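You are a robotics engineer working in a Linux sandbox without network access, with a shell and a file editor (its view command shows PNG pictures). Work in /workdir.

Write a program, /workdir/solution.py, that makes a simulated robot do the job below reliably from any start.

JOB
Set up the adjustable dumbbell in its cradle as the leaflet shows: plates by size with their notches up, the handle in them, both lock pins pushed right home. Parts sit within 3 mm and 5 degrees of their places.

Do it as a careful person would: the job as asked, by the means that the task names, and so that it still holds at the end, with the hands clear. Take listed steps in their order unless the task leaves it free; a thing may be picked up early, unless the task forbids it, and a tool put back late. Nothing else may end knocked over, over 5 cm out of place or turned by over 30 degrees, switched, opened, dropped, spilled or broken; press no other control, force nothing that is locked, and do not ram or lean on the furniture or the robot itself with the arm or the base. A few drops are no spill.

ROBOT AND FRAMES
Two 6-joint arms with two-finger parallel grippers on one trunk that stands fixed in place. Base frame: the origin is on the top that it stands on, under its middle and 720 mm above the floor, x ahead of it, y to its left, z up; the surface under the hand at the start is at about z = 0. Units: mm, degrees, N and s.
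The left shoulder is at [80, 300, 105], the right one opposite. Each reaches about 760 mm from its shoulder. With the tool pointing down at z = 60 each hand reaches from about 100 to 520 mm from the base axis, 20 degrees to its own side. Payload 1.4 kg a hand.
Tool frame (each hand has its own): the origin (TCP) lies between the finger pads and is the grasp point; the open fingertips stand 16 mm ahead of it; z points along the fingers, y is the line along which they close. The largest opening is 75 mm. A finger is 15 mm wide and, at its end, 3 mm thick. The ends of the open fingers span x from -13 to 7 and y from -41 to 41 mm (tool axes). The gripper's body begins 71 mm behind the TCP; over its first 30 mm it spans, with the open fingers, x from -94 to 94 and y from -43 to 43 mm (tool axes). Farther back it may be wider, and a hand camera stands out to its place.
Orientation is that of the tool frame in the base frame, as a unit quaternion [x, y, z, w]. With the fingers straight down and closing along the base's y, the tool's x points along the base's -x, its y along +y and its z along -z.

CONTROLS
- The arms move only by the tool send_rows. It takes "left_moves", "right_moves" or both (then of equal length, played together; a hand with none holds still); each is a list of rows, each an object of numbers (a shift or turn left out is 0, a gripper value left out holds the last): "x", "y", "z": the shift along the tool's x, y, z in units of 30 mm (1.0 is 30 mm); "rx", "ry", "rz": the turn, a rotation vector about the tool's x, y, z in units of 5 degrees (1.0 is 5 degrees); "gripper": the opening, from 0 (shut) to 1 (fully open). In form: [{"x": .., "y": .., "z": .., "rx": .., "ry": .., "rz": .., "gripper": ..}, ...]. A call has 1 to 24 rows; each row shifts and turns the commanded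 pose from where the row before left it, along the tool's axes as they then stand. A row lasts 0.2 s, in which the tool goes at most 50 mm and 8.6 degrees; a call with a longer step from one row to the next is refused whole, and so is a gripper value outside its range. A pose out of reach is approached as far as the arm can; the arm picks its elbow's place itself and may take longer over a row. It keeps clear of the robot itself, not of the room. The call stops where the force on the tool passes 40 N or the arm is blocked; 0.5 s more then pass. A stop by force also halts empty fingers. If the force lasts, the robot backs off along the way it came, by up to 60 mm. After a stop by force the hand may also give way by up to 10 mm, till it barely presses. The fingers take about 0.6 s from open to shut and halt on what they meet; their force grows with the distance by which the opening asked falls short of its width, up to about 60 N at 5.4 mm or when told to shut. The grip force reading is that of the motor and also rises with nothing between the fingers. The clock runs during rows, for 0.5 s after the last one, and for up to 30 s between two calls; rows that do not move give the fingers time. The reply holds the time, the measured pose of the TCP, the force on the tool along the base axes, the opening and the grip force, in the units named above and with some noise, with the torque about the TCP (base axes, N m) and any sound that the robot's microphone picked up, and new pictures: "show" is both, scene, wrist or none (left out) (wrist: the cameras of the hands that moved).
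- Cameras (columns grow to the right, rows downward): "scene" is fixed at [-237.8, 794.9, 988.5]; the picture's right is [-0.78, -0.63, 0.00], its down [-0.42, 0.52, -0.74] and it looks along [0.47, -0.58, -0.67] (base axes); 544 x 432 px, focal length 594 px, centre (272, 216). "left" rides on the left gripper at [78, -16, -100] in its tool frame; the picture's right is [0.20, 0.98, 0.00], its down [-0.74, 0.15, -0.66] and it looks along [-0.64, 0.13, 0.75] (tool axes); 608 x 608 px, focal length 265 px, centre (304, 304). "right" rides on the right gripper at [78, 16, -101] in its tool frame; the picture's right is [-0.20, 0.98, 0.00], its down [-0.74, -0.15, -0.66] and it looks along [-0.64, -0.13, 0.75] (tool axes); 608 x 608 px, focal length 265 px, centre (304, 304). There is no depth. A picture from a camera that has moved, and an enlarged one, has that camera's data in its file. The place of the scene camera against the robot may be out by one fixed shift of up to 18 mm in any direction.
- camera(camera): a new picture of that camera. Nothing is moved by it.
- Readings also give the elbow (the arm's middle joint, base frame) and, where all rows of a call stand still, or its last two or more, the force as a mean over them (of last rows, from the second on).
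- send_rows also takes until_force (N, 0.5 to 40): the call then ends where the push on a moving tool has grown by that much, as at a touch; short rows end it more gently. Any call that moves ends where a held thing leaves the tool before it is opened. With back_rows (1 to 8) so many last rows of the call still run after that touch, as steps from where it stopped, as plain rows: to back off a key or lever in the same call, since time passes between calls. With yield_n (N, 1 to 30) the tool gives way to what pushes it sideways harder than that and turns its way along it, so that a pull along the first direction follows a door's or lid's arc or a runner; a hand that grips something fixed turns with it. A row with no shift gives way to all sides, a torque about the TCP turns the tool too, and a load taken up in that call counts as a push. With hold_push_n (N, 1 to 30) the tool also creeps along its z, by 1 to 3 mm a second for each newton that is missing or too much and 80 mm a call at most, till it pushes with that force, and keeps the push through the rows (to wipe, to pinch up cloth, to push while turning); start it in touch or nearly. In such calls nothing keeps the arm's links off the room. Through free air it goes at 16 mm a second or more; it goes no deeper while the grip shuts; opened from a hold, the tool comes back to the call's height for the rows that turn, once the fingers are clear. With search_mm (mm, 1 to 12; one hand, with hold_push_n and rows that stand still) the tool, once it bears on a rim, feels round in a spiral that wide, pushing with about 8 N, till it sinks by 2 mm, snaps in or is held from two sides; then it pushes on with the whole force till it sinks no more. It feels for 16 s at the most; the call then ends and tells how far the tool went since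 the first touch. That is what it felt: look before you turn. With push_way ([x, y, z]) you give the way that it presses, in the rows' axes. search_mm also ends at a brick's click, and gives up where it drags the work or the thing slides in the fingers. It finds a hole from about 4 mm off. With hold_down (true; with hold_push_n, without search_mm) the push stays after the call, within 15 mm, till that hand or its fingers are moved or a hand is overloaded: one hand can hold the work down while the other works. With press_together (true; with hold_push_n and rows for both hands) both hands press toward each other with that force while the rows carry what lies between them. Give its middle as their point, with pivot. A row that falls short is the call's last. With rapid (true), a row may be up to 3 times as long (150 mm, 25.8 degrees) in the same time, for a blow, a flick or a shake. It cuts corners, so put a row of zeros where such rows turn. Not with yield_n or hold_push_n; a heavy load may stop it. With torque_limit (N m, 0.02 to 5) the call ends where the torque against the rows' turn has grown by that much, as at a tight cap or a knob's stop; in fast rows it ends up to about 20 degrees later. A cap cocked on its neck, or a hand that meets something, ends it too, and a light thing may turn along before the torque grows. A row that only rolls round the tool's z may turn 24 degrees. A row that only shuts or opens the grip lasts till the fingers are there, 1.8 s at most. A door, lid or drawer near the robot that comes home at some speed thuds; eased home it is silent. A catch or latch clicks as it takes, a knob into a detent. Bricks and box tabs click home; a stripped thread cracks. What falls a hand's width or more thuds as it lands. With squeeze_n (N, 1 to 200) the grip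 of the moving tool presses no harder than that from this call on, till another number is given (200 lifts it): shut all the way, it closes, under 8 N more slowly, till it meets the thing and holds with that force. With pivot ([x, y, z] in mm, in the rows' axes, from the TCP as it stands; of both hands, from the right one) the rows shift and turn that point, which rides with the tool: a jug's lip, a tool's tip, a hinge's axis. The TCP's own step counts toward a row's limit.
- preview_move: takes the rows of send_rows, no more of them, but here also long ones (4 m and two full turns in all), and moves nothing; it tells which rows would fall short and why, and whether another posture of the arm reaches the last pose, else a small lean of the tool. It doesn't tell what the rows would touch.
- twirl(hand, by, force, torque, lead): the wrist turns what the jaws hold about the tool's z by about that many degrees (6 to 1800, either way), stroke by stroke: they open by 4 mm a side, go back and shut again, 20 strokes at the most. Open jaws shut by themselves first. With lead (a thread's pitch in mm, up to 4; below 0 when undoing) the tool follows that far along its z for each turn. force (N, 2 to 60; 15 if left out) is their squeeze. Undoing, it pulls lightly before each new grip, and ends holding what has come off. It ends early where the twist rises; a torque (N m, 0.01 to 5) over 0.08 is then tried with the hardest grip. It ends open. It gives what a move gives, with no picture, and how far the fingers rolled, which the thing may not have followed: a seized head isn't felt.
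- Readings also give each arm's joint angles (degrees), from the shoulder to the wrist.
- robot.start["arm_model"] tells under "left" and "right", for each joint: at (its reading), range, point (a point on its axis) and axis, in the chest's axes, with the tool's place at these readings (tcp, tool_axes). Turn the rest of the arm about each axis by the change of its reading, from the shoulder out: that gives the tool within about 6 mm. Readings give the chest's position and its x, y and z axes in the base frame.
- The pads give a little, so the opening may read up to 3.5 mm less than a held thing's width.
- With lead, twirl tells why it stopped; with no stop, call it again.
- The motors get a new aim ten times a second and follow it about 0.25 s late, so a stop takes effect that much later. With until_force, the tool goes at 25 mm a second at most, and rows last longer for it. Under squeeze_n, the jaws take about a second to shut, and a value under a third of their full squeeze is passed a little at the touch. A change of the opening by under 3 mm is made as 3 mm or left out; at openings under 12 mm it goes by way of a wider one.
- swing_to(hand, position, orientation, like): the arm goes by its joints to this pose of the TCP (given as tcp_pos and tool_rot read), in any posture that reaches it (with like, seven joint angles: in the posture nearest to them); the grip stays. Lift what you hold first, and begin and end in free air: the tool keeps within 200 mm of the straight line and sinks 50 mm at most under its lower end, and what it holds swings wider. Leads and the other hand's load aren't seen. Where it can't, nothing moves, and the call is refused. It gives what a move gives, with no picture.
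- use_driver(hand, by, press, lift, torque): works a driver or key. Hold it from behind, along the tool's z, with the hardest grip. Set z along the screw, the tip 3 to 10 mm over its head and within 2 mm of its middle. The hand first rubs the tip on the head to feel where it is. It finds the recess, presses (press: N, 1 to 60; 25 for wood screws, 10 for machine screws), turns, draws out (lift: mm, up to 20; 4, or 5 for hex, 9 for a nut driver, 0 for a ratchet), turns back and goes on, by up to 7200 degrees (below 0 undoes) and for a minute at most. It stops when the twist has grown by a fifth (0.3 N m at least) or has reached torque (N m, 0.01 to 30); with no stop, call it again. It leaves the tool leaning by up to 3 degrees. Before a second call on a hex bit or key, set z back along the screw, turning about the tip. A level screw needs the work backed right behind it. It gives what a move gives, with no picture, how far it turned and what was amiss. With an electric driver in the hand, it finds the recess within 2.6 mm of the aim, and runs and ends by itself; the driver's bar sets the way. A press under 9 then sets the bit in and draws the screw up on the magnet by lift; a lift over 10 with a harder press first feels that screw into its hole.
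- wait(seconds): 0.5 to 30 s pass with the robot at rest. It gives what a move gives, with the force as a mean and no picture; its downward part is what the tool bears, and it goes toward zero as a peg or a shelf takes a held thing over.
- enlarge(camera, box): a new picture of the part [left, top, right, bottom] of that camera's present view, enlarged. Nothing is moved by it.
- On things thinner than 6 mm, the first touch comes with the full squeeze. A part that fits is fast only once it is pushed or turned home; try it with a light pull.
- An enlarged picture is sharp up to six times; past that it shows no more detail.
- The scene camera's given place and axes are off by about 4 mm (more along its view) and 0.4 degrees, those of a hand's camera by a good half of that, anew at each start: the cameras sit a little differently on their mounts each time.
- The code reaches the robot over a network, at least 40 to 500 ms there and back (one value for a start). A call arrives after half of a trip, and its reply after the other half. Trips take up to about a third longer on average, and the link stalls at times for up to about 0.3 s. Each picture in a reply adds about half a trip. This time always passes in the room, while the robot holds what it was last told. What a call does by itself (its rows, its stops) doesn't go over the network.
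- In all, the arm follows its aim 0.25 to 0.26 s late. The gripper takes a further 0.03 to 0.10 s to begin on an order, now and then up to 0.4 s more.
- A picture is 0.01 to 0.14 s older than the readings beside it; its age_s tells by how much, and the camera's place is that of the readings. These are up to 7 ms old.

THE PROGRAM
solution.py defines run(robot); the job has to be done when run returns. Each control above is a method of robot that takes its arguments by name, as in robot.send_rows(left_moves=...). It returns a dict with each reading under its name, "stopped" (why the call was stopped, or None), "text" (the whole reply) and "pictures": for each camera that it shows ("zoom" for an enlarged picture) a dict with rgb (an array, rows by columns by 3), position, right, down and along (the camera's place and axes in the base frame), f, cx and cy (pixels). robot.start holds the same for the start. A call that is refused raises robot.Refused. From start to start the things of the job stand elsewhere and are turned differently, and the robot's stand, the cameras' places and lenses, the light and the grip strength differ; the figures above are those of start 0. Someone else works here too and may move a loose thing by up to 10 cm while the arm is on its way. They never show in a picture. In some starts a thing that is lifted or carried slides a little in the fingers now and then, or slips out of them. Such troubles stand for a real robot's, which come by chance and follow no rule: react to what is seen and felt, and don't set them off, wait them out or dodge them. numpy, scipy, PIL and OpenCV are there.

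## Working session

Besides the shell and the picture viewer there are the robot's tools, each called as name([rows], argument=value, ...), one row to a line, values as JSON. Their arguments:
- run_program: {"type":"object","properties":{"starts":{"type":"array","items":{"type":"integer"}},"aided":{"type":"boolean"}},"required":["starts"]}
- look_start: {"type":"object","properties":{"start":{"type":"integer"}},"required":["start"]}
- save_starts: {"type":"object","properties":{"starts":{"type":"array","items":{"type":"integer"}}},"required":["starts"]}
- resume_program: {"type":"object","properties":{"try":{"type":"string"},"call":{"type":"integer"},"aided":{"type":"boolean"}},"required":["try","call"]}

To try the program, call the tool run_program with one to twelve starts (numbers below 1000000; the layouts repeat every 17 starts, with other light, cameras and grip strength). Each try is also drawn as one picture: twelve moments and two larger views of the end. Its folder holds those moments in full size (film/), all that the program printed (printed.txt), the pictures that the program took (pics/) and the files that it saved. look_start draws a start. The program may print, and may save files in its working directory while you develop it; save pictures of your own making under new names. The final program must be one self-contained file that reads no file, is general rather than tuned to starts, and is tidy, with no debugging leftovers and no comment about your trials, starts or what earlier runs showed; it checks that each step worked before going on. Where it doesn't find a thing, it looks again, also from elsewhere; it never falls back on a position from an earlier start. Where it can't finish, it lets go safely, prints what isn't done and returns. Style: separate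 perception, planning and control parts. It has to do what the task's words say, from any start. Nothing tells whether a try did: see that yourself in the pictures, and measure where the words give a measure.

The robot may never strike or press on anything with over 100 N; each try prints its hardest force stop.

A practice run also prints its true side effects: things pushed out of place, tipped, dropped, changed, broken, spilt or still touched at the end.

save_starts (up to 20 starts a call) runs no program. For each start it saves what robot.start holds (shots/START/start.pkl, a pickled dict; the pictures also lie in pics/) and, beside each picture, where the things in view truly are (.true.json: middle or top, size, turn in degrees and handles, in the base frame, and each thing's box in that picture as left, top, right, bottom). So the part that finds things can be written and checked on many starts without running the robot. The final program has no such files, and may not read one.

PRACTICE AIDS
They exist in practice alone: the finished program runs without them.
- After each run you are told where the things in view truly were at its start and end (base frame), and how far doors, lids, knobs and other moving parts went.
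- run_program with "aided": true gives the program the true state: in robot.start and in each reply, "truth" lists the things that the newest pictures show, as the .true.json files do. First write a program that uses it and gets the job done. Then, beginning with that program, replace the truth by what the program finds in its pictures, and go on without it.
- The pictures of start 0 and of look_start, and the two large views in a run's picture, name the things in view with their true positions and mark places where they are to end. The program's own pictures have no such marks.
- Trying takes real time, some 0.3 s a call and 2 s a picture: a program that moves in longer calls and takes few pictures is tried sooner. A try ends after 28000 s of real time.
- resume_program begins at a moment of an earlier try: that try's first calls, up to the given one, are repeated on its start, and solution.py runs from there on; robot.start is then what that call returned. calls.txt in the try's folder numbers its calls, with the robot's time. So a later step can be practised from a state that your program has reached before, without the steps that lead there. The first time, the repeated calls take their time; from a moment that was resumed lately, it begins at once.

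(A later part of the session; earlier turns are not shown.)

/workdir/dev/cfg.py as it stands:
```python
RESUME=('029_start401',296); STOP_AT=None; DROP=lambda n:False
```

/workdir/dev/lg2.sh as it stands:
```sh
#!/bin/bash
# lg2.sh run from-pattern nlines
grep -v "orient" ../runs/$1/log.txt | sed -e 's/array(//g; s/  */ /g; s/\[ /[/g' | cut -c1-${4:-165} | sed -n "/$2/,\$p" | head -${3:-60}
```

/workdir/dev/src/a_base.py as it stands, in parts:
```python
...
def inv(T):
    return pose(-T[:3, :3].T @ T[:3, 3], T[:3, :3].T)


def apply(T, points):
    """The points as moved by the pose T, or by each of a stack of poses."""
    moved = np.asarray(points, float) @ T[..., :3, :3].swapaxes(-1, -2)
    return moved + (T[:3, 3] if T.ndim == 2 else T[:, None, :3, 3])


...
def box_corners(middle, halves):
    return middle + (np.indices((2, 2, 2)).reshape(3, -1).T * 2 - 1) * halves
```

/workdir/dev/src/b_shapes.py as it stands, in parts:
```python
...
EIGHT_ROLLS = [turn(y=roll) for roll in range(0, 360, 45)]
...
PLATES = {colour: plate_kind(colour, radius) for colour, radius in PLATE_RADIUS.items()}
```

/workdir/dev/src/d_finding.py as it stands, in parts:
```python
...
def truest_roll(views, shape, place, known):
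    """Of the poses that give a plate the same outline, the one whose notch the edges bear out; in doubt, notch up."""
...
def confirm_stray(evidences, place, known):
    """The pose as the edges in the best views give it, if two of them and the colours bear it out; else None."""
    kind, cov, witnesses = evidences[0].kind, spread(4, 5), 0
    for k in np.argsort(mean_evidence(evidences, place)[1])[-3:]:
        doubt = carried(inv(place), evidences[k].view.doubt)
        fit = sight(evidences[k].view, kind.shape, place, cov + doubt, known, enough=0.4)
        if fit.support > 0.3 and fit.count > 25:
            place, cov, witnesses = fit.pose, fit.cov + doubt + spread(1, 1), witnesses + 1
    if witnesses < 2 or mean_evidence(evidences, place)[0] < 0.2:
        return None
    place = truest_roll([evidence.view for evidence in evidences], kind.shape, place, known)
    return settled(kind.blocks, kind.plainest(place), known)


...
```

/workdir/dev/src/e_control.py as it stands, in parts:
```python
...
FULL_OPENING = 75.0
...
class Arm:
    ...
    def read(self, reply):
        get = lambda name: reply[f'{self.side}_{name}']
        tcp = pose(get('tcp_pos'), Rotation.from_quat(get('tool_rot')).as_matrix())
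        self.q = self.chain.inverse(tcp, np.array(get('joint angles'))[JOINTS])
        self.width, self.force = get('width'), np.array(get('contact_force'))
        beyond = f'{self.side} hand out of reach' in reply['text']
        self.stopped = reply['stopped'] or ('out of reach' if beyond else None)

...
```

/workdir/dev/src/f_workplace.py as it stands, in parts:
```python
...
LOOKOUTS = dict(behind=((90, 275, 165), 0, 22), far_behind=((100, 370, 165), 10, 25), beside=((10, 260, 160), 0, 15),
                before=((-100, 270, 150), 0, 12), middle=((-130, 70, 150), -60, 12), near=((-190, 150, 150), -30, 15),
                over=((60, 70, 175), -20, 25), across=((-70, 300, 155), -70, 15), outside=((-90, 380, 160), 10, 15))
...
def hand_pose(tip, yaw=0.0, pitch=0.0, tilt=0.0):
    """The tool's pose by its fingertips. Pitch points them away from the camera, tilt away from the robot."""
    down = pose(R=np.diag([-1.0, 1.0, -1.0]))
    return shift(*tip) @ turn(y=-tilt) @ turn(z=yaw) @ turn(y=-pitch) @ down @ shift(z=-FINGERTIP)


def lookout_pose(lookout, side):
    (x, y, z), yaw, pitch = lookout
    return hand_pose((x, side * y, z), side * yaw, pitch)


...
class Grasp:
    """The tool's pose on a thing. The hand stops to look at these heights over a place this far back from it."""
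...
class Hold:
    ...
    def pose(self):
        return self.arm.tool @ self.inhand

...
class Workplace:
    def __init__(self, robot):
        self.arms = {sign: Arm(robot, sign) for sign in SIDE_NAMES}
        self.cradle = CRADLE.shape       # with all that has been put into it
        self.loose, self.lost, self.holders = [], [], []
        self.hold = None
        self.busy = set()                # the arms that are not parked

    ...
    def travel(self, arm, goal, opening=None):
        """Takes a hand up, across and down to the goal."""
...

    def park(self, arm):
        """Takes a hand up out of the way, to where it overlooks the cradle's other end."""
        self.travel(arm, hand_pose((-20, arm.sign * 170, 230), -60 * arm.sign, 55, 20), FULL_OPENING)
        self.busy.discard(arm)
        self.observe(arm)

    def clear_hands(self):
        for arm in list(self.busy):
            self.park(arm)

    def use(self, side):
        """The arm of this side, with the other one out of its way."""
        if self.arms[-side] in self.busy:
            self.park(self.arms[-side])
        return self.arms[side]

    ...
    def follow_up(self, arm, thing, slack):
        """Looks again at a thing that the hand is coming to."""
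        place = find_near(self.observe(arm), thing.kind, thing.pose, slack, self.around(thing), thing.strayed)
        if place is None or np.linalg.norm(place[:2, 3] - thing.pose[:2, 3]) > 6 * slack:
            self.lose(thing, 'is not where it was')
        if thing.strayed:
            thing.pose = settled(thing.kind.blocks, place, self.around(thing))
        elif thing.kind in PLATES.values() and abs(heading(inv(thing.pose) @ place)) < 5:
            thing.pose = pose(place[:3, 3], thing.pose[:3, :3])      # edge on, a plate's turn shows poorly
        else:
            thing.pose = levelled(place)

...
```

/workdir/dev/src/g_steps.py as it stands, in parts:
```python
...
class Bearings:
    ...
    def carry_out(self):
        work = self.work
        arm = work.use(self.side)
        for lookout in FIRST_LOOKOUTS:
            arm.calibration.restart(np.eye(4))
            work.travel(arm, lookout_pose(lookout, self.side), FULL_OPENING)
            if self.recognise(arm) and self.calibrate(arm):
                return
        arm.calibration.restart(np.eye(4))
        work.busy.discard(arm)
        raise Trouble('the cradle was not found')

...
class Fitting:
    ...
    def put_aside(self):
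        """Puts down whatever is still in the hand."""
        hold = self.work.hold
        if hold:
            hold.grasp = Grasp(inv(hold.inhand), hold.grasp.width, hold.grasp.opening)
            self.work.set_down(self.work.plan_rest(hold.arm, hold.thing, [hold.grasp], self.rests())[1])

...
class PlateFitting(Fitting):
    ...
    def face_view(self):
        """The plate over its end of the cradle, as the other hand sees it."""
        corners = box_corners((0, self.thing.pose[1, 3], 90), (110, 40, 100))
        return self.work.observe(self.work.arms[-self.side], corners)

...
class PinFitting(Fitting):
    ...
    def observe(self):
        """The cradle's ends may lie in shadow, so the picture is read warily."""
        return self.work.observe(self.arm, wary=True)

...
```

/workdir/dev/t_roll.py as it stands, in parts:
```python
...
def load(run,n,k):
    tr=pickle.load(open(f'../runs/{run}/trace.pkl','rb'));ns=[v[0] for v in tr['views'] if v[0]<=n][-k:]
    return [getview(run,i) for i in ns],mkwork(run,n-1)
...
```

```bash
cd /workdir/dev; grep -n "" ../runs/032_start401/calls.txt | sed -n '325,342p' | cut -c1-330; ./lg2.sh 032_start401 "call 339" 200 220 | grep "STOPPED" | head -5; python3 - <<'E'
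import pickle,numpy as np
calls,st=pickle.load(open('../runs/032_start401/calls.pkl','rb'))
for c in calls:
    if c[0] in(325,327,338,340,341): print(c[0],c[1],len(c[2].get('right_moves',[])),{k:v for k,v in c[3].items() if k.startswith('right_') and k[6:] in('tcp_pos','elbow','joint angles') or k in('stopped','left_elbow','left_tcp_pos')},[k for k in c[3] if not k.startswith(('left_','right_'))])
E
```

```text
325:325 595.0 s send_rows
326:326 595.1 s camera
327:327 602.1 s send_rows
328:328 602.3 s camera
329:329 606.2 s send_rows
330:330 608.5 s send_rows
331:331 610.4 s send_rows
332:332 610.5 s camera
333:333 615.4 s send_rows
334:334 615.5 s camera
335:335 619.5 s send_rows
336:336 619.6 s camera
337:337 623.0 s send_rows
338:338 624.3 s send_rows
339:339 625.4 s send_rows
340:340 627.6 s send_rows
341:341 628.5 s send_rows
342:342 629.4 s send_rows
 go 340 r [-157. 19. 186.] err [0. 0. -64.9 0. -0. -0. ] F [-0.9 -1. -5.8] w 26.9 STOPPED out of reach q [65. 22. 79. 79. 75. -39.]
 go 342 r [-157. 19. 186.] err [0. 0. -64.9 0. 0. 0. ] F [-1.1 -1.1 -6.5] w 26.9 STOPPED out of reach q [65. 21. 79. 79. 75. -39.]
 go 344 r [-157. 19. 186.] err [0. 0.1 -64.8 -0. -0. 0. ] F [-0.8 -0.3 -6.2] w 26.9 STOPPED out of reach q [65. 21. 79. 79. 75. -39.]
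 go 346 r [-157. 19. 186.] err [0. 0. -64.7 0. -0. -0. ] F [-0.5 -0.4 -6.7] w 26.9 STOPPED out of reach q [65. 22. 79. 79. 75. -39.]
 go 348 r [-157. 19. 186.] err [0. 0. -64.6 0. 0. 0. ] F [-0.7 -1. -6.5] w 26.9 STOPPED out of reach q [65. 22. 79. 79. 75. -39.]
325 send_rows 20 {'stopped': None, 'left_tcp_pos': [315.9, 161.9, 243.8], 'left_elbow': [-80.0, 333.9, 312.0], 'right_tcp_pos': [202.1, 2.7, 131.4], 'right_joint angles': [57.7, 22.8, 0.0, 76.6, 83.0, 65.5, -43.3], 'right_elbow': [124.9, -197.0, 348.1]} ['stopped', 'time', "right joints allow a turn about the tool's z of", 'chest position', 'chest axes', 'truth']
327 send_rows 9 {'stopped': None, 'left_tcp_pos': [315.7, 161.9, 243.8], 'left_elbow': [-81.1, 333.9, 311.0], 'right_tcp_pos': [204.1, 4.8, 92.9], 'right_joint angles': [57.7, 28.5, 0.0, 78.1, 81.3, 65.2, -46.2], 'right_elbow': [138.1, -177.0, 336.9]} ['stopped', 'time', 'right hand out of reach, approached as far as the arm can', "right joints allow a turn about the tool's z of", 'chest position', 'chest axes', 'truth']
338 send_rows 15 {'stopped': None, 'left_tcp_pos': [315.8, 161.9, 243.4], 'left_elbow': [-81.1, 333.9, 311.0], 'right_tcp_pos': [191.8, 13.3, 123.6], 'right_joint angles': [64.7, 21.5, 0.0, 78.8, 78.5, 75.4, -39.3], 'right_elbow': [110.0, -195.1, 350.9]} ['stopped', 'time', 'right hand out of reach, approached as far as the arm can', "right joints allow a turn about the tool's z of", 'chest position', 'chest axes', 'truth']
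340 send_rows 9 {'stopped': None, 'left_tcp_pos': [315.8, 161.9, 243.3], 'left_elbow': [-81.1, 333.9, 311.0], 'right_tcp_pos': [191.8, 13.3, 123.7], 'right_joint angles': [64.7, 21.5, 0.0, 78.8, 78.5, 75.4, -39.3], 'right_elbow': [110.0, -195.1, 350.9]} ['stopped', 'time', 'right hand out of reach, approached as far as the arm can', "right joints allow a turn about the tool's z of", 'chest position', 'chest axes', 'truth']
341 send_rows 1 {'stopped': None, 'left_tcp_pos': [315.8, 161.9, 243.3], 'left_elbow': [-81.1, 333.9, 311.0], 'right_tcp_pos': [191.9, 13.4, 123.8], 'right_joint angles': [64.7, 21.5, 0.0, 78.8, 78.5, 75.4, -39.3], 'right_elbow': [110.0, -195.1, 350.9]} ['stopped', 'time', "right joints allow a turn about the tool's z of", 'chest position', 'chest axes', 'truth']
```

```bash
cd /workdir; cat > solution.py <<'E'
import numpy as np
from scipy.spatial.transform import Rotation as R
def run(robot):
    open('/workdir/dev/cfg.py').read()
    s=robot.start
    def rows(h,d,n):
        v=R.from_quat(s[h+'_tool_rot']).inv().apply(d)/30
        return [dict(x=v[0],y=v[1],z=v[2])]*n
    print(robot.preview_move(right_moves=rows('right',[0,0,10],8))['text'])
    for k in range(4):
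        r=robot.send_rows(left_moves=rows('left',[0,10,0],3));print(r['left_tcp_pos'])
        print(robot.preview_move(right_moves=rows('right',[0,0,10],8))['text'][:400])
E
```

```text
(no output)
```

resume_program(try="032_start401", call=341)

```text
start 401: the program ran to its end; ended at 635 s after 9 calls; force stops 0; side effects: db handle is still touched; picture: runs/033_start401/film.png
truly, at the start (base frame, mm): large weight plate middle [455.0, 312.0, 57.0], turned -90.0 degrees; large weight plate middle [455.0, 198.0, 57.0], turned -90.0 degrees; medium weight plate middle [455.0, 350.0, 51.0], turned -90.0 degrees; medium weight plate middle [455.0, 236.0, 51.0], turned -90.0 degrees; small weight plate middle [455.0, 160.0, 45.0], turned -90.0 degrees; small weight plate middle [455.0, 274.0, 45.0], turned -90.0 degrees; lock pin middle [230.0, 268.0, 12.0], turned -1.0 degrees; large weight plate middle [455.0, -390.0, 57.0], turned -90.0 degrees; large weight plate middle [455.0, -276.0, 57.0], turned -90.0 degrees; medium weight plate middle [455.0, -238.0, 51.0], turned -90.0 degrees; medium weight plate middle [455.0, -352.0, 51.0], turned -90.0 degrees; small weight plate middle [455.0, -200.0, 45.0], turned -90.0 degrees; small weight plate middle [455.0, -314.0, 45.0], turned -90.0 degrees; lock pin middle [230.0, -308.0, 12.0], turned -179.0 degrees; dumbbell handle middle [196.0, -13.0, 40.0], turned 105.0 degrees; steel handle weight middle [230.0, 495.0, 50.0], turned -90.0 degrees
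truly, at the end (base frame, mm): large weight plate middle [350.0, 64.0, 62.0], turned -90.0 degrees; large weight plate middle [350.0, 77.0, 62.0], turned -90.0 degrees; medium weight plate middle [349.0, 91.0, 62.0], turned -90.0 degrees; medium weight plate middle [349.0, 105.0, 62.0], turned -90.0 degrees; small weight plate middle [350.0, 133.0, 62.0], turned -90.0 degrees; small weight plate middle [351.0, 119.0, 62.0], turned -90.0 degrees; lock pin middle [230.0, 268.0, 12.0], turned -1.0 degrees; large weight plate middle [350.0, -104.0, 62.0], turned -90.0 degrees; large weight plate middle [350.0, -117.0, 62.0], turned -90.0 degrees; medium weight plate middle [350.0, -145.0, 62.0], turned -90.0 degrees; medium weight plate middle [350.0, -131.0, 62.0], turned -90.0 degrees; small weight plate middle [349.0, -173.0, 62.0], turned -90.0 degrees; small weight plate middle [349.0, -159.0, 62.0], turned -90.0 degrees; lock pin middle [230.0, -308.0, 12.0], turned -179.0 degrees; dumbbell handle middle [190.0, -1.0, 117.0], turned 100.0 degrees; steel handle weight middle [230.0, 495.0, 50.0], turned -90.0 degrees
right hand would fall short: row 3, 5, 6, 7, 8 (row 3: the arm would meet the other arm; short by 10.0 mm and 0.0 degrees; no clear posture reaches the last pose from here; it does with the tool turned by [14.0, 4.0, -3.0] degrees about the base axes)
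[316.3, 191.4, 239.9]
right hand would fall short: row 4, 5, 6, 7, 8 (row 4: joint 4 at its end (1 is at the shoulder); short by 10.0 mm and 0.0 degrees; no clear posture reaches the last pose from here; it does with the tool turned by [14.0, 4.0, -3.0] degrees about the base axes)
[315.6, 221.4, 239.8]
right hand would fall short: row 4, 5, 6, 7, 8 (row 4: joint 4 at its end (1 is at the shoulder); short by 10.0 mm and 0.0 degrees; no clear posture reaches the last pose from here; it does with the tool turned by [14.0, 4.0, -3.0] degrees about the base axes)
[315.2, 250.8, 239.3]
right hand would fall short: row 4, 5, 6, 7, 8 (row 4: joint 4 at its end (1 is at the shoulder); short by 10.0 mm and 0.0 degrees; no clear posture reaches the last pose from here; it does with the tool turned by [14.0, 4.0, -3.0] degrees about the base axes)
[314.8, 280.4, 240.0]
right hand would fall short: row 4, 5, 6, 7, 8 (row 4: joint 4 at its end (1 is at the shoulder); short by 10.0 mm and 0.0 degrees; no clear posture reaches the last pose from here; it does with the tool turned by [14.0, 4.0, -3.0] degrees about the base axes)
```

```bash
cd /workdir/dev; export OMP_NUM_THREADS=1; python3 - <<'E'
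p='src/f_workplace.py';s=open(p).read()
old=s[s.index("    def park(self, arm):"):s.index("    def clear_hands(self):")]
new='''    def park(self, arm):
        """Takes a hand up out of the way, to where it overlooks the cradle's other end."""
        post = hand_pose((-20, arm.sign * 170, 230), -60 * arm.sign, 55, 20)
        if np.linalg.norm((arm.tool - post)[:3, 3]) > 30:
            self.travel(arm, post, FULL_OPENING)
            self.observe(arm)
        self.busy.discard(arm)

    def withdraw(self, arm):
        """Takes a hand so far aside that the other one has room for any grasp."""
        self.travel(arm, lookout_pose(LOOKOUTS['outside'], arm.sign))
        self.busy.discard(arm)

'''
s=s.replace(old,new).replace("# the arms that are not parked","# the arms that may be in the other one's way");open(p,'w').write(s)
p='src/g_steps.py';s=open(p).read()
s=s.replace('''        arm = work.use(self.side)
        for _ in range(4):
            if not thing.strayed or''','''        if thing.strayed:
            work.withdraw(work.arms[-self.side])
        arm = work.use(self.side)
        for _ in range(4):
            if not thing.strayed or''')
s=s.replace('''        corners = box_corners((0, self.thing.pose[1, 3], 90), (110, 40, 100))
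        return self.work.observe(self.work.arms[-self.side], corners)''','''        other = self.work.arms[-self.side]
        self.work.park(other)
        return self.work.observe(other, box_corners((0, self.thing.pose[1, 3], 90), (110, 40, 100)))''')
s=s.replace('''        if hold:
            hold.grasp = Grasp(''','''        if hold:
            self.work.withdraw(self.work.arms[-self.side])
            hold.grasp = Grasp(''')
open(p,'w').write(s)
p='src/d_finding.py';s=open(p).read()
s=s.replace('''    place = truest_roll([evidence.view for evidence in evidences], kind.shape, place, known)
''','''    if kind in PLATES.values():
        place = truest_roll([evidence.view for evidence in evidences], kind.shape, place, known)
    else:
        place = max(place @ EIGHT_ROLLS, key=lambda T: T[2, 2])
''')
open(p,'w').write(s)
E
python3 q.py "{'handle':('drop',(0,0,45,4,-18,3)),'left lock':('late',(0,111,0,0,0,0)),'right lock':('late',(70,172,8,0,0,0))}"; ./mk.sh "('029_start401',296)"
```

```text
(no output)
```

resume_program(try="029_start401", call=296, aided=true)

```text
start 401: the program ran to its end; ended at 3153 s after 823 calls; force stops 1, the hardest at 46 N; side effects: none; picture: runs/034_start401/film.png
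truly, at the start (base frame, mm): large weight plate middle [455.0, 312.0, 57.0], turned -90.0 degrees; large weight plate middle [455.0, 198.0, 57.0], turned -90.0 degrees; medium weight plate middle [455.0, 350.0, 51.0], turned -90.0 degrees; medium weight plate middle [455.0, 236.0, 51.0], turned -90.0 degrees; small weight plate middle [455.0, 160.0, 45.0], turned -90.0 degrees; small weight plate middle [455.0, 274.0, 45.0], turned -90.0 degrees; lock pin middle [230.0, 268.0, 12.0], turned -1.0 degrees; large weight plate middle [455.0, -390.0, 57.0], turned -90.0 degrees; large weight plate middle [455.0, -276.0, 57.0], turned -90.0 degrees; medium weight plate middle [455.0, -238.0, 51.0], turned -90.0 degrees; medium weight plate middle [455.0, -352.0, 51.0], turned -90.0 degrees; small weight plate middle [455.0, -200.0, 45.0], turned -90.0 degrees; small weight plate middle [455.0, -314.0, 45.0], turned -90.0 degrees; lock pin middle [230.0, -308.0, 12.0], turned -179.0 degrees; dumbbell handle middle [196.0, -13.0, 40.0], turned 105.0 degrees; steel handle weight middle [230.0, 495.0, 50.0], turned -90.0 degrees
truly, at the end (base frame, mm): large weight plate middle [350.0, 64.0, 62.0], turned -90.0 degrees; large weight plate middle [350.0, 77.0, 62.0], turned -90.0 degrees; medium weight plate middle [349.0, 91.0, 62.0], turned -90.0 degrees; medium weight plate middle [349.0, 105.0, 62.0], turned -90.0 degrees; small weight plate middle [350.0, 132.0, 62.0], turned -90.0 degrees; small weight plate middle [350.0, 119.0, 62.0], turned -90.0 degrees; lock pin middle [349.0, 100.0, 35.0], turned 0.0 degrees; large weight plate middle [350.0, -104.0, 62.0], turned -90.0 degrees; large weight plate middle [350.0, -117.0, 62.0], turned -90.0 degrees;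 medium weight plate middle [350.0, -145.0, 62.0], turned -90.0 degrees; medium weight plate middle [350.0, -131.0, 62.0], turned -90.0 degrees; small weight plate middle [349.0, -173.0, 62.0], turned -90.0 degrees; small weight plate middle [350.0, -159.0, 62.0], turned -90.0 degrees; lock pin middle [377.0, -218.0, 59.0], turned -154.0 degrees; dumbbell handle middle [350.0, -20.0, 62.0], turned 90.0 degrees; dumbbell leaflet middle [622.0, -37.0, 133.0], turned -88.0 degrees
Trouble: the handle was dropped on purpose.
Trouble: the right arm did not get there (out of reach).
Trouble: the lock pin was dropped on purpose.
Trouble: the right arm did not get there (stopped in row 23 (right hand): the force on the tool passed its limit at 46 N (the readings are from after the stop); the commanded pose is now the measured one).
Trouble: the lock pin does not show at its place.
Trouble: the lock pin is not where it was.
Trouble: the lock pin was not found.
Trouble: the lock pin is not where it was.
Trouble: the lock pin is not where it was.
Trouble: the lock pin is not where it was.
Trouble: the lock pin is not where it was.
Trouble: the lock pin was not found.
Trouble: the lock pin is not where it was.
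Trouble: the lock pin is not where it was.
Trouble: the lock pin is not where it was.
Not done: push the right lock pin home.
```

```bash
cd /workdir/dev; ./lg2.sh 034_start401 "DROP" 400 200 | grep -v "^left_\|^time\|sight.*orange\|found" | head -130
```

```text
DROP 305 [-154. 9. 89. 7. -18. 18.]
 grip 306 40 39.8 
TROUBLE 307 the handle was dropped on purpose
== lay the handle in the plates call 307 t 545.0 real 26
 go 308 r [-147. 14. 170.] err [1.3 -1.3 1.1 -0.4 -0.2 0. ] F [0.4 0. -0.4] w 39.8 
 go 309 r [-29. -181. 236.] err [0.7 -2.1 2. -0. -0. 0.1] F [1.2 0.9 0. ] w 74.9 
 go 311 l [-86. 100. 180.] err [-0.6 -1.3 -1.4 -0.1 -1. -0.2] F [-1. 1. -0.9] w 74.9 
 go 313 l [-65. 155. 180.] err [1.3 0.3 0.5 0.1 -0. 0.2] F [0.1 -0.2 0.2] w 74.9 
 go 315 l [-11. 100. 190.] err [0.3 -0.7 -0. 0. -0.1 0.2] F [-1.4 1.2 -1.8] w 74.9 
 stray 316 handle 3 ([-94.5, 40.3, 40. , -0. , 0. , 1.2]), 'normal', [-0.02, 1. , -0. ]), 'up', [0., 0., 1.]), 'true-est [-1.5 0.7 -0. ] y91.0 t90')
 go 317 l [-103. 270. 166.] err [1.4 1.8 1.8 -0. -0.2 0.1] F [0.1 -1.2 0.6] w 74.9 
 sight 318 yellow 0.52 140 [-118.2 324.9 12. -0. -0. -0.7] true-est [-1.4 0.1 0. ] y-1.0 t90
 go 319 l [-132. 73. 166.] err [-3.1 0.2 -1.9 0.4 0.4 -0.2] F [-0.5 0.6 -0.3] w 74.9 
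 go 321 l [-94. 379. 175.] err [3.8 2.4 0.9 0.1 0. -0.2] F [-1.6 -0.4 -1. ] w 74.9 
 go 322 r [-95. 40. 143.] err [-2. 0.8 -3.3 -0. -0.3 0.1] F [0.6 0.7 0.6] w 60.0 
 go 324 r [-96. 41. 93.] err [-0.3 -0.6 -2.8 0.3 -0.1 -0.5] F [-1. -0.2 0.6] w 60.0 
 go 326 r [-97. 40. 43.] err [-0.6 1.2 -0.2 0.1 -0.1 -0. ] F [-0.1 -0.4 0.6] w 60.0 
 grip 327 0 26.9 
 go 328 r [-96. 41. 171.] err [2.3 0.4 1.7 0.5 -0.3 -0. ] F [-0.6 -2.9 -8. ] w 26.9 
 go 330 l [-4. 244. 227.] err [-0.7 0.9 -0.8 0.1 0.3 -0. ] F [-1.1 -0.5 -1.3] w 74.9 
 go 331 r [-1. 1. 172.] err [-0.6 0.5 1.8 0. -0.2 0.2] F [-1. -1.2 -7.4] w 26.9 
 go 334 l [-94. 379. 175.] err [1.3 0.7 1.4 0.3 -0.8 0.1] F [0.5 0.3 1.4] w 74.9 
 plan 1 grasp [-3. 1. 1. -61. 51. -71.] 28 tool [-3. 3. 174. -116. 113. -9.] rest [-140. 0. 40. 0. 45. 0.]
 go 335 r [-141. 1. 87.] err [-3. 1.1 -2. 0.5 0.3 -0.2] F [-0.6 0.6 -5.6] w 26.9 
 go 337 r [-141. 1. 61.] err [1.2 -0.7 -0.2 -0.2 -0.3 0.3] F [-0.3 1. -5.5] w 26.9 
 go 339 r [-142. 1. 49.] err [-0. 0.7 1.9 -0.1 -0.2 0. ] F [-0.2 0.2 -4.8] w 26.9 
 go 340 r [-142. 1. 37.] err [0.2 2.2 5.3 0.2 -0.5 0. ] F [-2.3 0.4 -0.7] w 26.9 
 grip 342 60 60.0 
 go 343 r [-177. -0. 60.] err [29. 6.7 -15.3 0.1 0.3 0. ] F [0.2 -0.5 0.1] w 60.0 STOPPED out of reach q [93. 17. 124. 25. 154. -12.]
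TROUBLE 343 the right arm did not get there (out of reach)
== lay the handle in the plates call 343 t 637.9 real 134
 go 344 l [-94. 379. 175.] err [0.7 -0.8 -2.1 -0.2 0.4 -0. ] F [-0.4 -1. -0.1] w 74.9 
 plan 6 grasp [-1. -0. 3. -109. 105. -21.] 28 tool [-140. 3. 43. 121. -124. -25.] rest [-140. 0. 40. 0. 0. 0.]
 go 345 r [-148. 6. 179.] err [-0.3 -1.6 0.6 0.1 0.7 0.1] F [0.6 -0.9 -0.2] w 60.0 
 go 346 r [-132. -1. 142.] err [-2.9 1.2 4.6 1.3 -0.5 0.2] F [1.8 0.8 1. ] w 49.9 
 go 348 r [-133. -2. 72.] err [-1.1 -0. -1.4 0. 0.1 -0.5] F [0.2 -0.1 -0.2] w 49.9 
 go 350 r [-138. 1. 52.] err [-2.1 1. -0.3 -0.1 0.2 -0. ] F [0. -0.3 -0.3] w 49.9 
 go 352 r [-141. 3. 43.] err [-0.4 1. -0. 0.3 -0.1 0.4] F [0. 0.2 1. ] w 49.9 
 grip 354 0 27.6 
 go 355 r [-140. 4. 185.] err [3.5 -1. 0.2 5.4 -4. -1.7] F [0.4 0.9 -6.1] w 27.6 
 go 356 r [-141. 1. 88.] err [-2.2 4.3 2.1 0.4 -0.6 -0.1] F [0.4 -0.3 -5.8] w 27.6 
 go 358 r [-142. 3. 63.] err [-0.3 -0.7 0.3 -0.3 0. 0.3] F [-0.2 -0.1 -5. ] w 27.6 
 go 360 r [-142. 3. 51.] err [-0.7 0.7 -0.2 -0.4 0.2 0.2] F [0. -0.4 -5.4] w 27.6 
 go 361 r [-142. 3. 39.] err [0.8 0.6 3.7 0.2 -0.3 -0.1] F [-2.8 1.1 0.7] w 27.6 
 grip 363 50 49.7 
 go 364 r [-163. -2. 75.] err [-0.7 -1. -2.9 -0.4 -0. -0.2] F [0.3 -0.3 -1.5] w 49.7 
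 go 365 r [-163. -3. 171.] err [0.8 -2.5 -2.9 -0.5 -0. 0.1] F [0.6 -0.9 -1.1] w 49.7 
 go 366 r [-141. 0. 143.] err [-1.6 -0.7 2.3 0.7 -0.1 0. ] F [-0.6 0.8 0. ] w 59.8 
 go 368 r [-140. 1. 93.] err [0.1 1.9 -2. -0. 0.3 0.2] F [0.1 -0.9 -1. ] w 59.8 
 go 370 r [-140. 2. 43.] err [1. 0.4 2. 0.2 0.1 -0.1] F [0.1 0.3 0.9] w 59.8 
 grip 371 0 26.9 
 go 372 r [-139. 2. 173.] err [2. 0.9 1.1 0.6 -0.4 0.1] F [-1.2 -1.3 -7.4] w 26.9 
 go 374 l [-4. 244. 227.] err [-2. -0.6 -1.3 -0. 0.5 -0.2] F [-1. 1. -0.7] w 74.9 
 go 375 r [-1. 1. 173.] err [-1.1 -1. 2.9 0.5 -0.2 0. ] F [-1.8 -1.4 -7.8] w 26.9 
 go 378 r [-0. 2. 167.] err [0.3 -1.1 -1.3 0. 0.1 -0.3] F [-0.1 0. -6.1] w 26.9 
 go 381 r [-0. 2. 147.] err [1.3 0.4 -2.8 -0.4 0.4 -0.1] F [0.8 1.7 -4.9] w 26.9 
 go 384 r [0. 2. 133.] err [1. -0.4 0.1 0.2 0.1 0.1] F [-0.1 0.9 -7. ] w 26.9 
 go 387 r [0. 2. 97.] err [-0.6 0.5 4. 0.3 -0.1 0.2] F [0.9 0.4 -4.9] w 26.9 
 go 390 r [-0. 1. 76.] err [-0.6 1.1 3. 0.2 -0.1 -0. ] F [0.2 -0.5 -4.7] w 26.9 
 go 393 r [-1. 1. 62.] err [1. 0.1 3.1 0.3 -0.2 0.1] F [-0.5 1. -2.3] w 26.9 
 grip 397 45 44.9 
 go 398 r [-2. 2. 165.] err [-0.6 -2.3 -1.6 -0.3 0.4 0.2] F [-0.2 -0.4 -0.4] w 44.9 
 go 399 l [-29. 181. 236.] err [-2.1 -0.2 1.1 -0.4 0.1 0. ] F [0.3 0. 1.3] w 74.9 
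== push the left lock pin home call 401 t None real 297
 go 402 r [-29. -181. 236.] err [-2.5 -0.5 -0.1 1. 0.9 -0. ] F [0.7 0.9 1.3] w 74.9 
 go 405 l [-118. 347. 111.] err [0.3 1. -2.5 0.1 0.6 -0.4] F [-1.5 -0.2 0.5] w 49.9 
 sight 406 yellow 0.53 132 [-123. 322.3 11.5 0.2 0. -0.3] true-est [3.2 2.7 0.6] y-1.0 t90
 go 407 l [-123. 344. 66.] err [-0.6 0.7 -1.1 -0. 0. -0.2] F [0. -1.3 1. ] w 49.9 
 sight 408 yellow 0.49 130 [-122.7 323.6 12.2 -0.2 0. 0.1] true-est [2.7 1.4 -0.3] y-1.0 t90
 go 409 l [-123. 345. 36.] err [0.5 0.7 0.1 0.1 0.5 0.1] F [1. -0.4 0.7] w 49.9 
 sight 410 yellow 0.51 131 [-122.4 324.9 13.9 -0.3 0.1 0.2] true-est [2.3 0.1 -2.1] y-1.0 t90
 go 411 l [-122. 347. 23.] err [-0.3 -0.4 0.1 0.1 -0.1 -0.1] F [0.6 -0.2 0.1] w 49.9 
 grip 412 0 22.8 
 go 413 l [-124. 346. 70.] err [3.2 1.3 -0.6 0.9 -1. -0.1] F [-0.6 0.2 -1.4] w 22.8 
 go 414 l [-72. 351. 54.] err [-1. 2.2 -0.2 0.3 0.2 -0.1] F [-0.4 -0.5 -0.4] w 22.8 
 sight 415 yellow 0.89 119 [-71.2 331.4 44.1 0. 0.1 -0.6] true-est [2.6 1.6 -2.1] y-138.0 t90
 sight 415 yellow 0.89 119 [-71.2 331.3 44. -0. 0.1 -0.6] true-est [2.6 1.7 -2.1] y-138.0 t90
 go 416 l [-0. 291. 45.] err [-2.7 -1. 0.3 0.3 0.5 -0.2] F [-1.2 -0.3 -0.3] w 22.8 
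DROP 416 [-3. 268. 36. 0. 0. -0.]
 grip 417 34 33.6 
TROUBLE 418 the lock pin was dropped on purpose
== push the left lock pin home call 418 t 792.7 real 325
 go 419 l [-3. 290. 159.] err [-1.2 -2.9 0.4 -0.3 0.6 0.2] F [0. 0.8 -0.6] w 33.6 
 go 420 l [0. 300. 57.] err [-1.2 0.8 -0.9 -0.1 0. -0.1] F [0.7 -0.4 -0.4] w 49.7 
 sight 421 yellow 0.00 24 [-0. 157.8 36. 0. 0. 0. ] true-est [2. 105.2 -24. ] y-1.0 t90
 sight 421 yellow 0.00 28 [-0. 163.8 36. 0. 0. 0. ] true-est [2. 99.2 -24. ] y-1.0 t90
 sight 421 yellow 0.00 33 [-0. 169.8 36. 0. 0. 0. ] true-est [2. 93.2 -24. ] y-1.0 t90
 sight 421 yellow 0.00 46 [0. 175.8 36. 0. 0. 0. ] true-est [2. 87.2 -24. ] y-1.0 t90
 sight 421 yellow 0.01 54 [0. 181.8 36. 0. 0. 0. ] true-est [2. 81.2 -24. ] y-1.0 t90
 sight 421 yellow 0.02 57 [0.1 187.8 36. 0. 0. 0. ] true-est [1.9 75.2 -24. ] y-1.0 t90
 sight 421 yellow 0.02 63 [0.1 194.1 36. 0. 0. 0. ] true-est [1.9 68.9 -24. ] y-1.0 t90
 sight 421 yellow 0.02 67 [0.1 199.8 36. 0. 0. 0. ] true-est [1.9 63.2 -24. ] y-1.0 t90
 sight 421 yellow 0.03 72 [0.1 206. 36. 0. 0. 0. ] true-est [1.9 57. -24. ] y-1.0 t90
 sight 421 yellow 0.04 76 [0. 211.8 36. 0. 0. 0. ] true-est [1.9 51.2 -24. ] y-1.0 t90
 sight 421 yellow 0.07 84 [-0. 217.8 36. 0. 0. 0. ] true-est [2. 45.2 -24. ] y-1.0 t90
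 sight 421 yellow 0.08 90 [-0.1 223.8 36. 0. 0. 0. ] true-est [2.1 39.2 -24. ] y-1.0 t90
 sight 421 yellow 0.09 96 [-0.1 229.8 36. 0. -0. 0. ] true-est [2.1 33.2 -24. ] y-1.0 t90
 sight 421 yellow 0.11 105 [-0.2 235.8 36. 0. -0. 0. ] true-est [2.2 27.2 -24. ] y-1.0 t90
 sight 421 yellow 0.15 110 [-0.5 241.8 36. -0. -0. -0. ] true-est [2.5 21.2 -24. ] y-1.0 t90
 sight 421 yellow 0.18 115 [-0.6 248.5 36.1 -0. 0. -0.1] true-est [2.6 14.5 -24.1] y-1.0 t90
 go 422 l [0. 302. 159.] err [1.7 -0.2 3.3 -0.4 -0.5 0.4] F [-1.6 -0.6 -1.6] w 49.7 
 go 423 l [-29. 268. 180.] err [-1.9 -0.3 -0.6 -0.5 -0.1 -0.2] F [1.5 -0.4 2. ] w 74.6 
 go 425 l [-7. 322. 180.] err [1.1 0.2 -1.5 -0.1 0.3 0. ] F [1.2 -0.3 -0.3] w 74.6 
 go 427 l [-7. 213. 180.] err [-1.8 0.2 -1.2 -0. -0.2 0. ] F [-0.1 0.1 0. ] w 74.6 
 sight 428 yellow 0.44 148 [3.3 264. 10.2 3.6 32.7 2. ] true-est [-1.9 -1.1 4.4] y-1.0 t90
 sight 428 yellow 0.38 144 [3.3 264.2 10.7 3.1 32.6 1.8] true-est [-1.8 -1.3 3.6] y-1.0 t90
 sight 428 yellow 0.50 128 [4.6 264. 10. 3. 32.7 2.2] true-est [-3.4 -1.1 4.2] y-1.0 t90
 stray 428 lock pin 3 ([4.6, 264. , 11.8, 3.5, -0.3, 1.2]), 'normal', [-0.02, 1. , 0.06]), 'up', [-0. , -0.06, 1. ]), 'true-est [-3.4 -1.1 2.4] y-1.0 t90')
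 go 429 l [-103. 270. 166.] err [-1.6 1.3 1.6 0. -0.4 -0.1] F [0.1 -0.5 1. ] w 74.6 
 go 431 l [-132. 73. 166.] err [-2.1 -0.2 -0.6 -0. 0.2 -0.1] F [-0.2 0.2 -0.8] w 74.6 
 go 433 r [-94. -379. 175.] err [0.8 -1.4 -5.6 0.9 1.1 1. ] F [-0.6 1.5 -0.4] w 74.9 
 go 435 l [4. 285. 112.] err [2.1 2.5 -2.2 0.5 0.5 -0.3] F [-0.2 0.7 0.6] w 49.7 
 sight 436 yellow 0.50 120 [4.3 264.7 11.9 3.5 -0.2 4.5] true-est [-5.2 -1.9 2.3] y-1.0 t90
 go 437 l [3. 286. 67.] err [0.4 0.2 -2.3 -0.3 0.4 -0. ] F [0.3 0.2 0.5] w 49.7 
 sight 438 yellow 0.44 119 [4.7 264.8 11.8 3.6 -0.1 5. ] true-est [-5.9 -2. 2.6] y-1.0 t90
 go 439 l [3. 286. 37.] err [-1.3 -1.4 0.2 -0.3 0.1 -0.3] F [0.4 0.1 0.3] w 49.7 
 sight 440 yellow 0.65 116 [10.4 264. 11.9 2.8 0. -0. ] true-est [-8.4 -1.1 1.9] y-1.0 t90
 go 441 l [10. 285. 22.] err [1. 0.4 1.9 0.3 -0.3 0.2] F [-1. 0.8 0.9] w 49.7 
 grip 442 0 22.1 
 go 443 l [11. 287. 71.] err [1.2 1.3 -0.1 0.6 -0.2 -0.4] F [-2.2 0. -0.6] w 22.1 
 go 444 l [12. 288. 165.] err [-0.6 -0.3 -1.1 0.1 0.2 0.4] F [0. -0.5 -2.5] w 22.1 
 go 445 l [-69. 352. 75.] err [0.6 3.6 -2.1 0.1 -0.4 0.1] F [0.3 -0.1 0.4] w 22.1 
 go 446 l [-69. 352. 55.] err [-0.7 -2.3 -0.7 -0.2 0.1 -0.1] F [-0.5 0.6 -0.6] w 22.1 
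 sight 447 yellow 0.83 123 [-69. 326.7 43.9 -0.5 0.1 -1.7] true-est [1.1 0.3 1.8] y1.0 t93
 sight 447 yellow 0.87 127 [-68.8 326.4 44.5 -3.2 0.1 -1.5] true-est [0.8 0.6 -0.5] y1.0 t93
 go 448 l [-0. 293. 69.] err [0.2 -1.2 0.4 -0.2 -0. -0.1] F [-1.4 -0.6 0. ] w 22.1 
 go 450 l [-0. 290. 47.] err [-0.9 -0. 0.9 0.1 0.1 0.5] F [0.2 0.2 0.6] w 22.1 
 sight 451 dark_red 0.00 0 [0. 157.8 36. 0. 0. 0. ] 
 go 452 l [3. 298. 72.] err [0.3 0.3 -0.1 0.1 -0.1 -0.1] F [0.6 0. -1.1] w 22.1 
 go 454 l [1. 284. 55.] err [-1.3 0.9 -0.3 -0.1 -0.2 -0.4] F [0.9 0.5 -1.4] w 22.1 
```

```bash
cd /workdir/dev; ./lg2.sh 034_start401 "== push the right" 600 170 | grep -v "^left_\|^time\|sight.*orange\|found\|yellow 0\.[01]" | head -110
```

```text
== push the right lock pin home call 519 t None real 525
 go 520 l [4. 236. 159.] err [-0.4 -1.6 1.1 -0.1 0.1 -0.2] F [0.3 -0.3 -0.9] w 0.0 
 go 522 l [-29. 181. 236.] err [-3.8 -0.4 2.1 -0.9 -0. -0.5] F [0.8 -0.3 0.8] w 74.6 
 go 524 r [-103. -270. 166.] err [-0.5 -0.1 -2.1 -0.1 0.4 -0.3] F [-0.7 0.2 1.6] w 74.9 
 sight 525 yellow 0.42 141 [-117.6 -324.8 11.3 -0. -0.2 -179.8] true-est [-2.2 -0.2 0.7] y-179.0 t90
 go 526 r [-118. -346. 110.] err [-2.3 -1.2 -4.6 0.5 1.1 1. ] F [0.5 -0.2 0.2] w 49.9 
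 sight 527 yellow 0.51 128 [-119.9 -323. 11.2 -0. -0.2 -179.3] true-est [0.4 -2. 0.9] y-179.0 t90
 go 528 r [-120. -345. 65.] err [1.5 0.5 -1.1 0.1 0.3 0.6] F [-0.1 0.7 0.3] w 49.9 
 sight 529 yellow 0.53 129 [-119.5 -320.8 11.6 -0.1 -0. -179.5] true-est [-0.1 -4.2 0.4] y-179.0 t90
 go 530 r [-119. -342. 36.] err [0.3 -0.7 -0.3 0.3 0.3 -0.1] F [0.4 0.2 0.2] w 49.9 
 sight 531 yellow 0.53 128 [-119.4 -324.3 13.2 -0. 0.7 -179.9] true-est [-0.5 -0.7 -1.5] y-179.0 t90
 go 532 r [-119. -346. 22.] err [1.7 0.2 -0.1 0.2 0. 0.1] F [-0.2 -0.5 0.5] w 49.9 
 grip 533 0 22.8 
 go 534 r [-119. -345. 68.] err [0.9 -2.2 0.3 -0.6 -0.8 -0.1] F [0.1 0.6 -0.7] w 22.8 
 go 535 r [-69. -350. 52.] err [-0.2 1.1 -0.2 -0.5 -0. -0. ] F [-2. -0.4 -0.7] w 22.8 
 sight 536 yellow 0.87 121 [-69.7 -328.9 43.9 -0.1 -0.5 -179.6] true-est [0. -2.1 -1.7] y-135.0 t89
 sight 536 yellow 0.87 121 [-69.7 -328.8 43.9 -0.1 -0.6 -179.6] true-est [0. -2.1 -1.7] y-135.0 t89
 go 537 r [70. -8. 51.] err [-32.2 -167. -18.1 -23.3 2.2 -6.6] F [0. -1.1 -0.3] w 29.8 STOPPED stopped in row 23 (right hand): the force on the tool passed its limit at 4
 grip 538 0 29.8 
TROUBLE 538 the right arm did not get there (stopped in row 23 (right hand): the force on the tool passed its limit at 46 N (the readings are from after the stop); the co
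== push the right lock pin home call 538 t 1016.7 real 564
 go 539 r [37. -179. 67.] err [1.4 3.3 -8.3 1.3 0.6 -1. ] F [0. 0.7 -0.9] w 29.8 
 go 540 r [-70. -352. 51.] err [-4.5 8.9 -6.7 3.2 0.4 0.5] F [0. 1.8 -0.8] w 29.8 
 go 542 r [-0. -291. 65.] err [0.7 -0.5 1.6 0.4 0. 0.2] F [-1.5 0. -0.5] w 29.8 
 go 544 r [-0. -288. 43.] err [0.5 1. -1.3 0.2 0.3 -0.1] F [0.9 0.2 0. ] w 29.8 
 sight 545 dark_red 0.86 56 [-0.1 -157.8 36. -0. 0. -180. ] 
 go 546 r [2. -296. 67.] err [-0.7 -1.1 1.1 0. -0.4 -0. ] F [-0.1 0.3 -1.5] w 29.8 
 go 548 r [1. -282. 50.] err [-0.3 0.2 0.9 -0.1 -0.4 0. ] F [0. -0.8 0.1] w 29.8 
 sight 549 dark_red 0.88 61 [-0. -157.8 36. 0. -0. -180. ] 
 go 550 r [-0. -266. 43.] err [0.5 1.1 -0.4 -0.3 0.2 -0.2] F [1. -0.7 -0.2] w 29.5 
 go 552 r [-0. -236. 43.] err [2.6 1.1 1.6 -0.1 -0.2 -0.4] F [1.1 -1.4 0. ] w 29.5 
 go 554 r [-0. -206. 43.] err [3.9 0.8 2.1 -0.3 -0.8 -0.5] F [0.5 -1.1 -0.8] w 29.5 
 go 556 r [-0. -182. 43.] err [5.4 1.2 4.7 -0.1 -0.9 -0.7] F [0.2 -0.2 -0.3] w 29.5 
 grip 559 50 49.4 
 go 560 r [8. -226. 62.] err [3.7 0.9 4.1 0.3 -0.6 -0.4] F [-0.6 -0.5 0. ] w 49.4 
 grip 561 0 0.0 
 go 562 r [-0. -208. 45.] err [1.2 2. 0.1 -0.1 -0.1 -0.3] F [0.4 -0.6 1.1] w 0.0 
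 go 564 r [-0. -195. 45.] err [1.5 -0.3 2.6 -0. -0.5 -0.1] F [1.2 -0.8 -0.5] w 0.0 
 go 565 r [-0. -195. 45.] err [-8.7 23.7 14.7 6.7 1.9 1.4] F [1.1 -3.9 -0.5] w 0.0 
 go 566 r [-9. -216. 72.] err [-0.4 -0.2 1.6 0.2 -0.2 0.5] F [-0.5 0. -0.5] w 0.0 
TROUBLE 567 the lock pin does not show at its place
== push the right lock pin home call 567 t None real 633
 go 568 r [-9. -217. 160.] err [-4.5 -4.3 2. 0.2 -0.3 0.1] F [-0.1 0.4 0. ] w 0.0 
 go 569 r [-0. -300. 57.] err [0.2 2.7 -4.9 0.1 0.7 0.2] F [0. -0.4 1.1] w 49.7 
 go 571 r [0. -299. 160.] err [-6. -2.4 1.5 -1.7 -3.4 -2.6] F [2. -0.4 -0.3] w 49.7 
 go 572 r [-26. -188. 180.] err [1.6 -3.9 12.4 1.5 -2.2 -1.8] F [0.7 0.8 1.5] w 74.6 
 go 574 r [-5. -242. 180.] err [-0.9 1.5 -1.9 -0. 0.8 0.1] F [-0.7 1.4 -0.6] w 74.6 
 go 576 r [-5. -133. 180.] err [2.1 0.1 8.1 0.5 -1.5 0.8] F [-1.1 -0.8 -0.7] w 74.6 
 sight 577 yellow 0.44 60 [21.9 -186.3 7.8 44.8 11.2 -136.3] true-est [27.3 -41.2 53. ] y-154.0 t180
 sight 577 yellow 0.29 73 [20.9 -188.1 10.7 44.4 11.6 -136.3] true-est [28.4 -39.3 49.9] y-154.0 t180
 sight 577 yellow 0.78 17 [20.5 -187.9 10.4 44.8 11.2 -136.5] true-est [28.7 -39.7 50.5] y-154.0 t180
 sight 577 yellow 0.39 78 [20.7 -187.8 11.3 107.4 32. -103. ] true-est [28.3 -39.9 49.9] y-154.0 t180
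 sight 577 yellow 0.30 89 [20.5 -188.6 12.7 107.4 32. -103.1] true-est [28.5 -39.1 48.5] y-154.0 t180
 sight 577 yellow 0.69 14 [20.6 -187.7 11. 107.4 32.1 -103.2] true-est [28.3 -40. 50.2] y-154.0 t180
 stray 577 lock pin 3 None
 go 578 r [49. -188. 190.] err [-0.8 -0.3 -2.6 0.4 0.6 -0.8] F [-0.4 0.3 0.4] w 74.6 
 sight 579 yellow 0.71 14 [19.9 -188.6 10.2 87.1 26.9 -114.2] true-est [30.6 -37.8 51.4] y-154.0 t180
 sight 579 yellow 0.35 79 [21.6 -189.2 10.8 87.5 26. -113.9] true-est [28.8 -37.3 51.3] y-154.0 t180
 sight 579 yellow 0.21 66 [20.9 -189.4 11.3 87.4 25.7 -113.9] true-est [29.4 -37.1 50.8] y-154.0 t180
 sight 579 yellow 0.36 72 [21.2 -188.8 12.4 167.3 57.3 10.3] true-est [28.3 -38.5 49.8] y-154.0 t180
 sight 579 yellow 0.39 13 [22. -188.5 10.6 167.7 57.9 10. ] true-est [27.6 -38.6 51.1] y-154.0 t180
 sight 579 yellow 0.23 67 [22.1 -189.4 11.5 167.4 56.4 10.3] true-est [27.1 -38.1 50.7] y-154.0 t180
 stray 579 lock pin 4 None
 go 580 r [-115. -188. 175.] err [1. -1.3 2.8 0. -1. 0.2] F [1.6 -0.1 0.6] w 74.6 
 sight 581 yellow 0.38 78 [20.4 -189.9 11.7 -115.2 -49.8 -97.3] true-est [31. -35.6 51.4] y-154.0 t180
 sight 581 yellow 0.36 13 [21.4 -189.6 9.7 -115. -49.5 -96.7] true-est [30.2 -35.7 52.9] y-154.0 t180
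 sight 581 yellow 0.24 77 [20.8 -190.1 11.5 -115.2 -49.5 -96.9] true-est [30.8 -35.3 51.3] y-154.0 t180
 sight 581 yellow 0.28 77 [20.7 -188.6 22.8 -48.7 52.5 -116.7] true-est [19.1 -27. 6.3] y-154.0 t180
 sight 581 yellow 0.29 111 [24.3 -194.4 23.1 -50.5 55.6 -116.2] true-est [13.9 -20.8 5.1] y-154.0 t180
 sight 581 yellow 0.29 61 [22.3 -193.4 23.8 -42. 54.9 -106.3] true-est [21. -15.7 3.9] y-154.0 t180
 stray 581 lock pin 5 None
 go 582 r [-6. -340. 180.] err [-2.1 1.7 -9.6 1.1 2.3 -0. ] F [-1.1 0.7 -0.7] w 74.6 
 sight 583 yellow 0.38 58 [19.7 -189.4 8.8 -101.3 -39.2 -110. ] true-est [30.3 -37.5 52.5] y-154.0 t180
 sight 583 yellow 0.60 17 [20.2 -189.4 9. -101. -39.5 -109.7] true-est [30. -37.3 52.3] y-154.0 t180
 sight 583 yellow 0.32 55 [21.7 -187.2 6.5 -101.2 -38.5 -110.2] true-est [28.1 -39.8 54.7] y-154.0 t180
 sight 583 yellow 0.38 70 [22.6 -191.4 10. -23.1 -16. -138.5] true-est [28.3 -34.6 52.6] y-154.0 t180
 sight 583 yellow 0.35 14 [23.5 -190.1 8.3 -23. -16. -138.3] true-est [27.4 -35.9 54.2] y-154.0 t180
 sight 583 yellow 0.28 68 [24.4 -189.8 8.2 -22.8 -16.1 -139.4] true-est [26.1 -36.6 54.5] y-154.0 t180
 sight 583 yellow 0.24 36 [-59.1 -267.3 173.6 -41.6 -131.6 58.9] true-est [95.7 90.4 -143.5] y-154.0 t180
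 stray 583 lock pin 5 None
 go 584 r [84. -275. 180.] err [0.9 0.7 -0.1 0.1 -0.2 -0.1] F [-2.1 -0.1 -1. ] w 74.6 
 sight 585 yellow 0.38 71 [18.7 -189.9 9. -57.5 -25.5 -134.1] true-est [30.6 -37.5 53.1] y-154.0 t180
 sight 585 yellow 0.45 18 [18.7 -189.9 8.9 -57.4 -25.4 -134.2] true-est [30.5 -37.6 53.1] y-154.0 t180
 sight 585 yellow 0.43 62 [32. -187.3 11.8 2.3 -2.4 160.6] true-est [-17.3 -45.6 46.3] y-154.0 t180
 sight 585 yellow 0.61 13 [32.4 -186.9 11.3 2.5 -2.3 160.6] true-est [-17.6 -46. 46.8] y-154.0 t180
 sight 585 yellow 0.23 59 [31.7 -188. 12.8 2.1 -2.9 160. ] true-est [-17.3 -44.7 45.1] y-154.0 t180
 stray 585 lock pin 5 None
 go 586 r [93. -369. 180.] err [-0.4 1.9 -4. 0.6 0.4 -0.2] F [-1.7 0.2 -1.1] w 74.6 
 sight 587 yellow 0.37 95 [21.7 -186.3 11.2 67.1 19.3 -126.4] true-est [28.4 -40.6 50. ] y-154.0 t180
 sight 587 yellow 0.31 68 [22.2 -186.4 10.7 67.3 18.9 -126.4] true-est [27.7 -40.6 50.6] y-154.0 t180
 sight 587 yellow 0.20 69 [21.7 -187.1 11.2 67.1 19.4 -126.4] true-est [28.3 -39.8 49.9] y-154.0 t180
 sight 587 yellow 0.37 92 [21.9 -186.1 11.1 152. 50.1 -46.6] true-est [27.5 -41.3 49.6] y-154.0 t180
 sight 587 yellow 0.33 63 [22.5 -186.2 10.7 152.1 50. -46.8] true-est [26.8 -41.3 49.8] y-154.0 t180
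 stray 587 lock pin 5 None
 go 588 r [6. -260. 175.] err [-1.5 -1.2 5.3 -0.3 -0.3 0.3] F [1.5 -0.6 0.9] w 74.6 
 sight 589 yellow 0.38 98 [20.8 -187.2 11.1 38.5 16.1 -131.7] true-est [31.9 -37.5 47.6] y-154.0 t180
 sight 589 yellow 0.31 86 [19.8 -187.4 10.9 38.2 16. -131.8] true-est [32.8 -37.3 47.8] y-154.0 t180
 sight 589 yellow 0.25 90 [20.1 -187.1 10.9 38.3 15.5 -132.1] true-est [32.3 -37.7 48. ] y-154.0 t180
 sight 589 yellow 0.36 87 [20.8 -186.8 11.3 -97.8 -41.8 -108. ] true-est [31.2 -38.5 50. ] y-154.0 t180
 sight 589 yellow 0.30 70 [21.7 -187. 10.6 -98.4 -41.8 -109.1] true-est [29.7 -38.7 51.2] y-154.0 t180
 sight 589 yellow 0.23 82 [21.4 -187.1 10.4 -98.7 -41.8 -109.1] true-est [30. -38.6 51.4] y-154.0 t180
 stray 589 lock pin 5 None
 go 590 r [-103. -270. 166.] err [0.9 0.6 0.8 0.2 -0.5 0.1] F [1.6 0.7 0.4] w 74.6 
 sight 591 yellow 0.51 38 [24.9 -197. 24.3 25.2 126.4 -114.7] true-est [13.2 1.9 -0.5] y-154.0 t180
 sight 591 yellow 0.33 75 [25.3 -196.8 24.2 25.8 125.6 -114.8] true-est [13.2 1.4 -0.3] y-154.0 t180
 sight 591 yellow 0.24 102 [26.1 -197. 22.9 25.6 125.5 -114.9] true-est [12.3 1.5 0.9] y-154.0 t180
 sight 591 yellow 0.29 60 [7. -200.9 64.1 110.5 -102.8 -82.2] true-est [-5.8 -7.4 19.3] y-154.0 t180
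 sight 591 yellow 0.33 49 [8.3 -204.5 64.9 112.8 -96.1 -85.8] true-est [-5.7 -6.9 18.5] y-154.0 t180
 stray 591 lock pin 5 None
 go 592 r [-132. -73. 166.] err [6.1 2.7 8.1 0.9 -2.3 0.2] F [-0.4 -1. 0.1] w 74.6 
```

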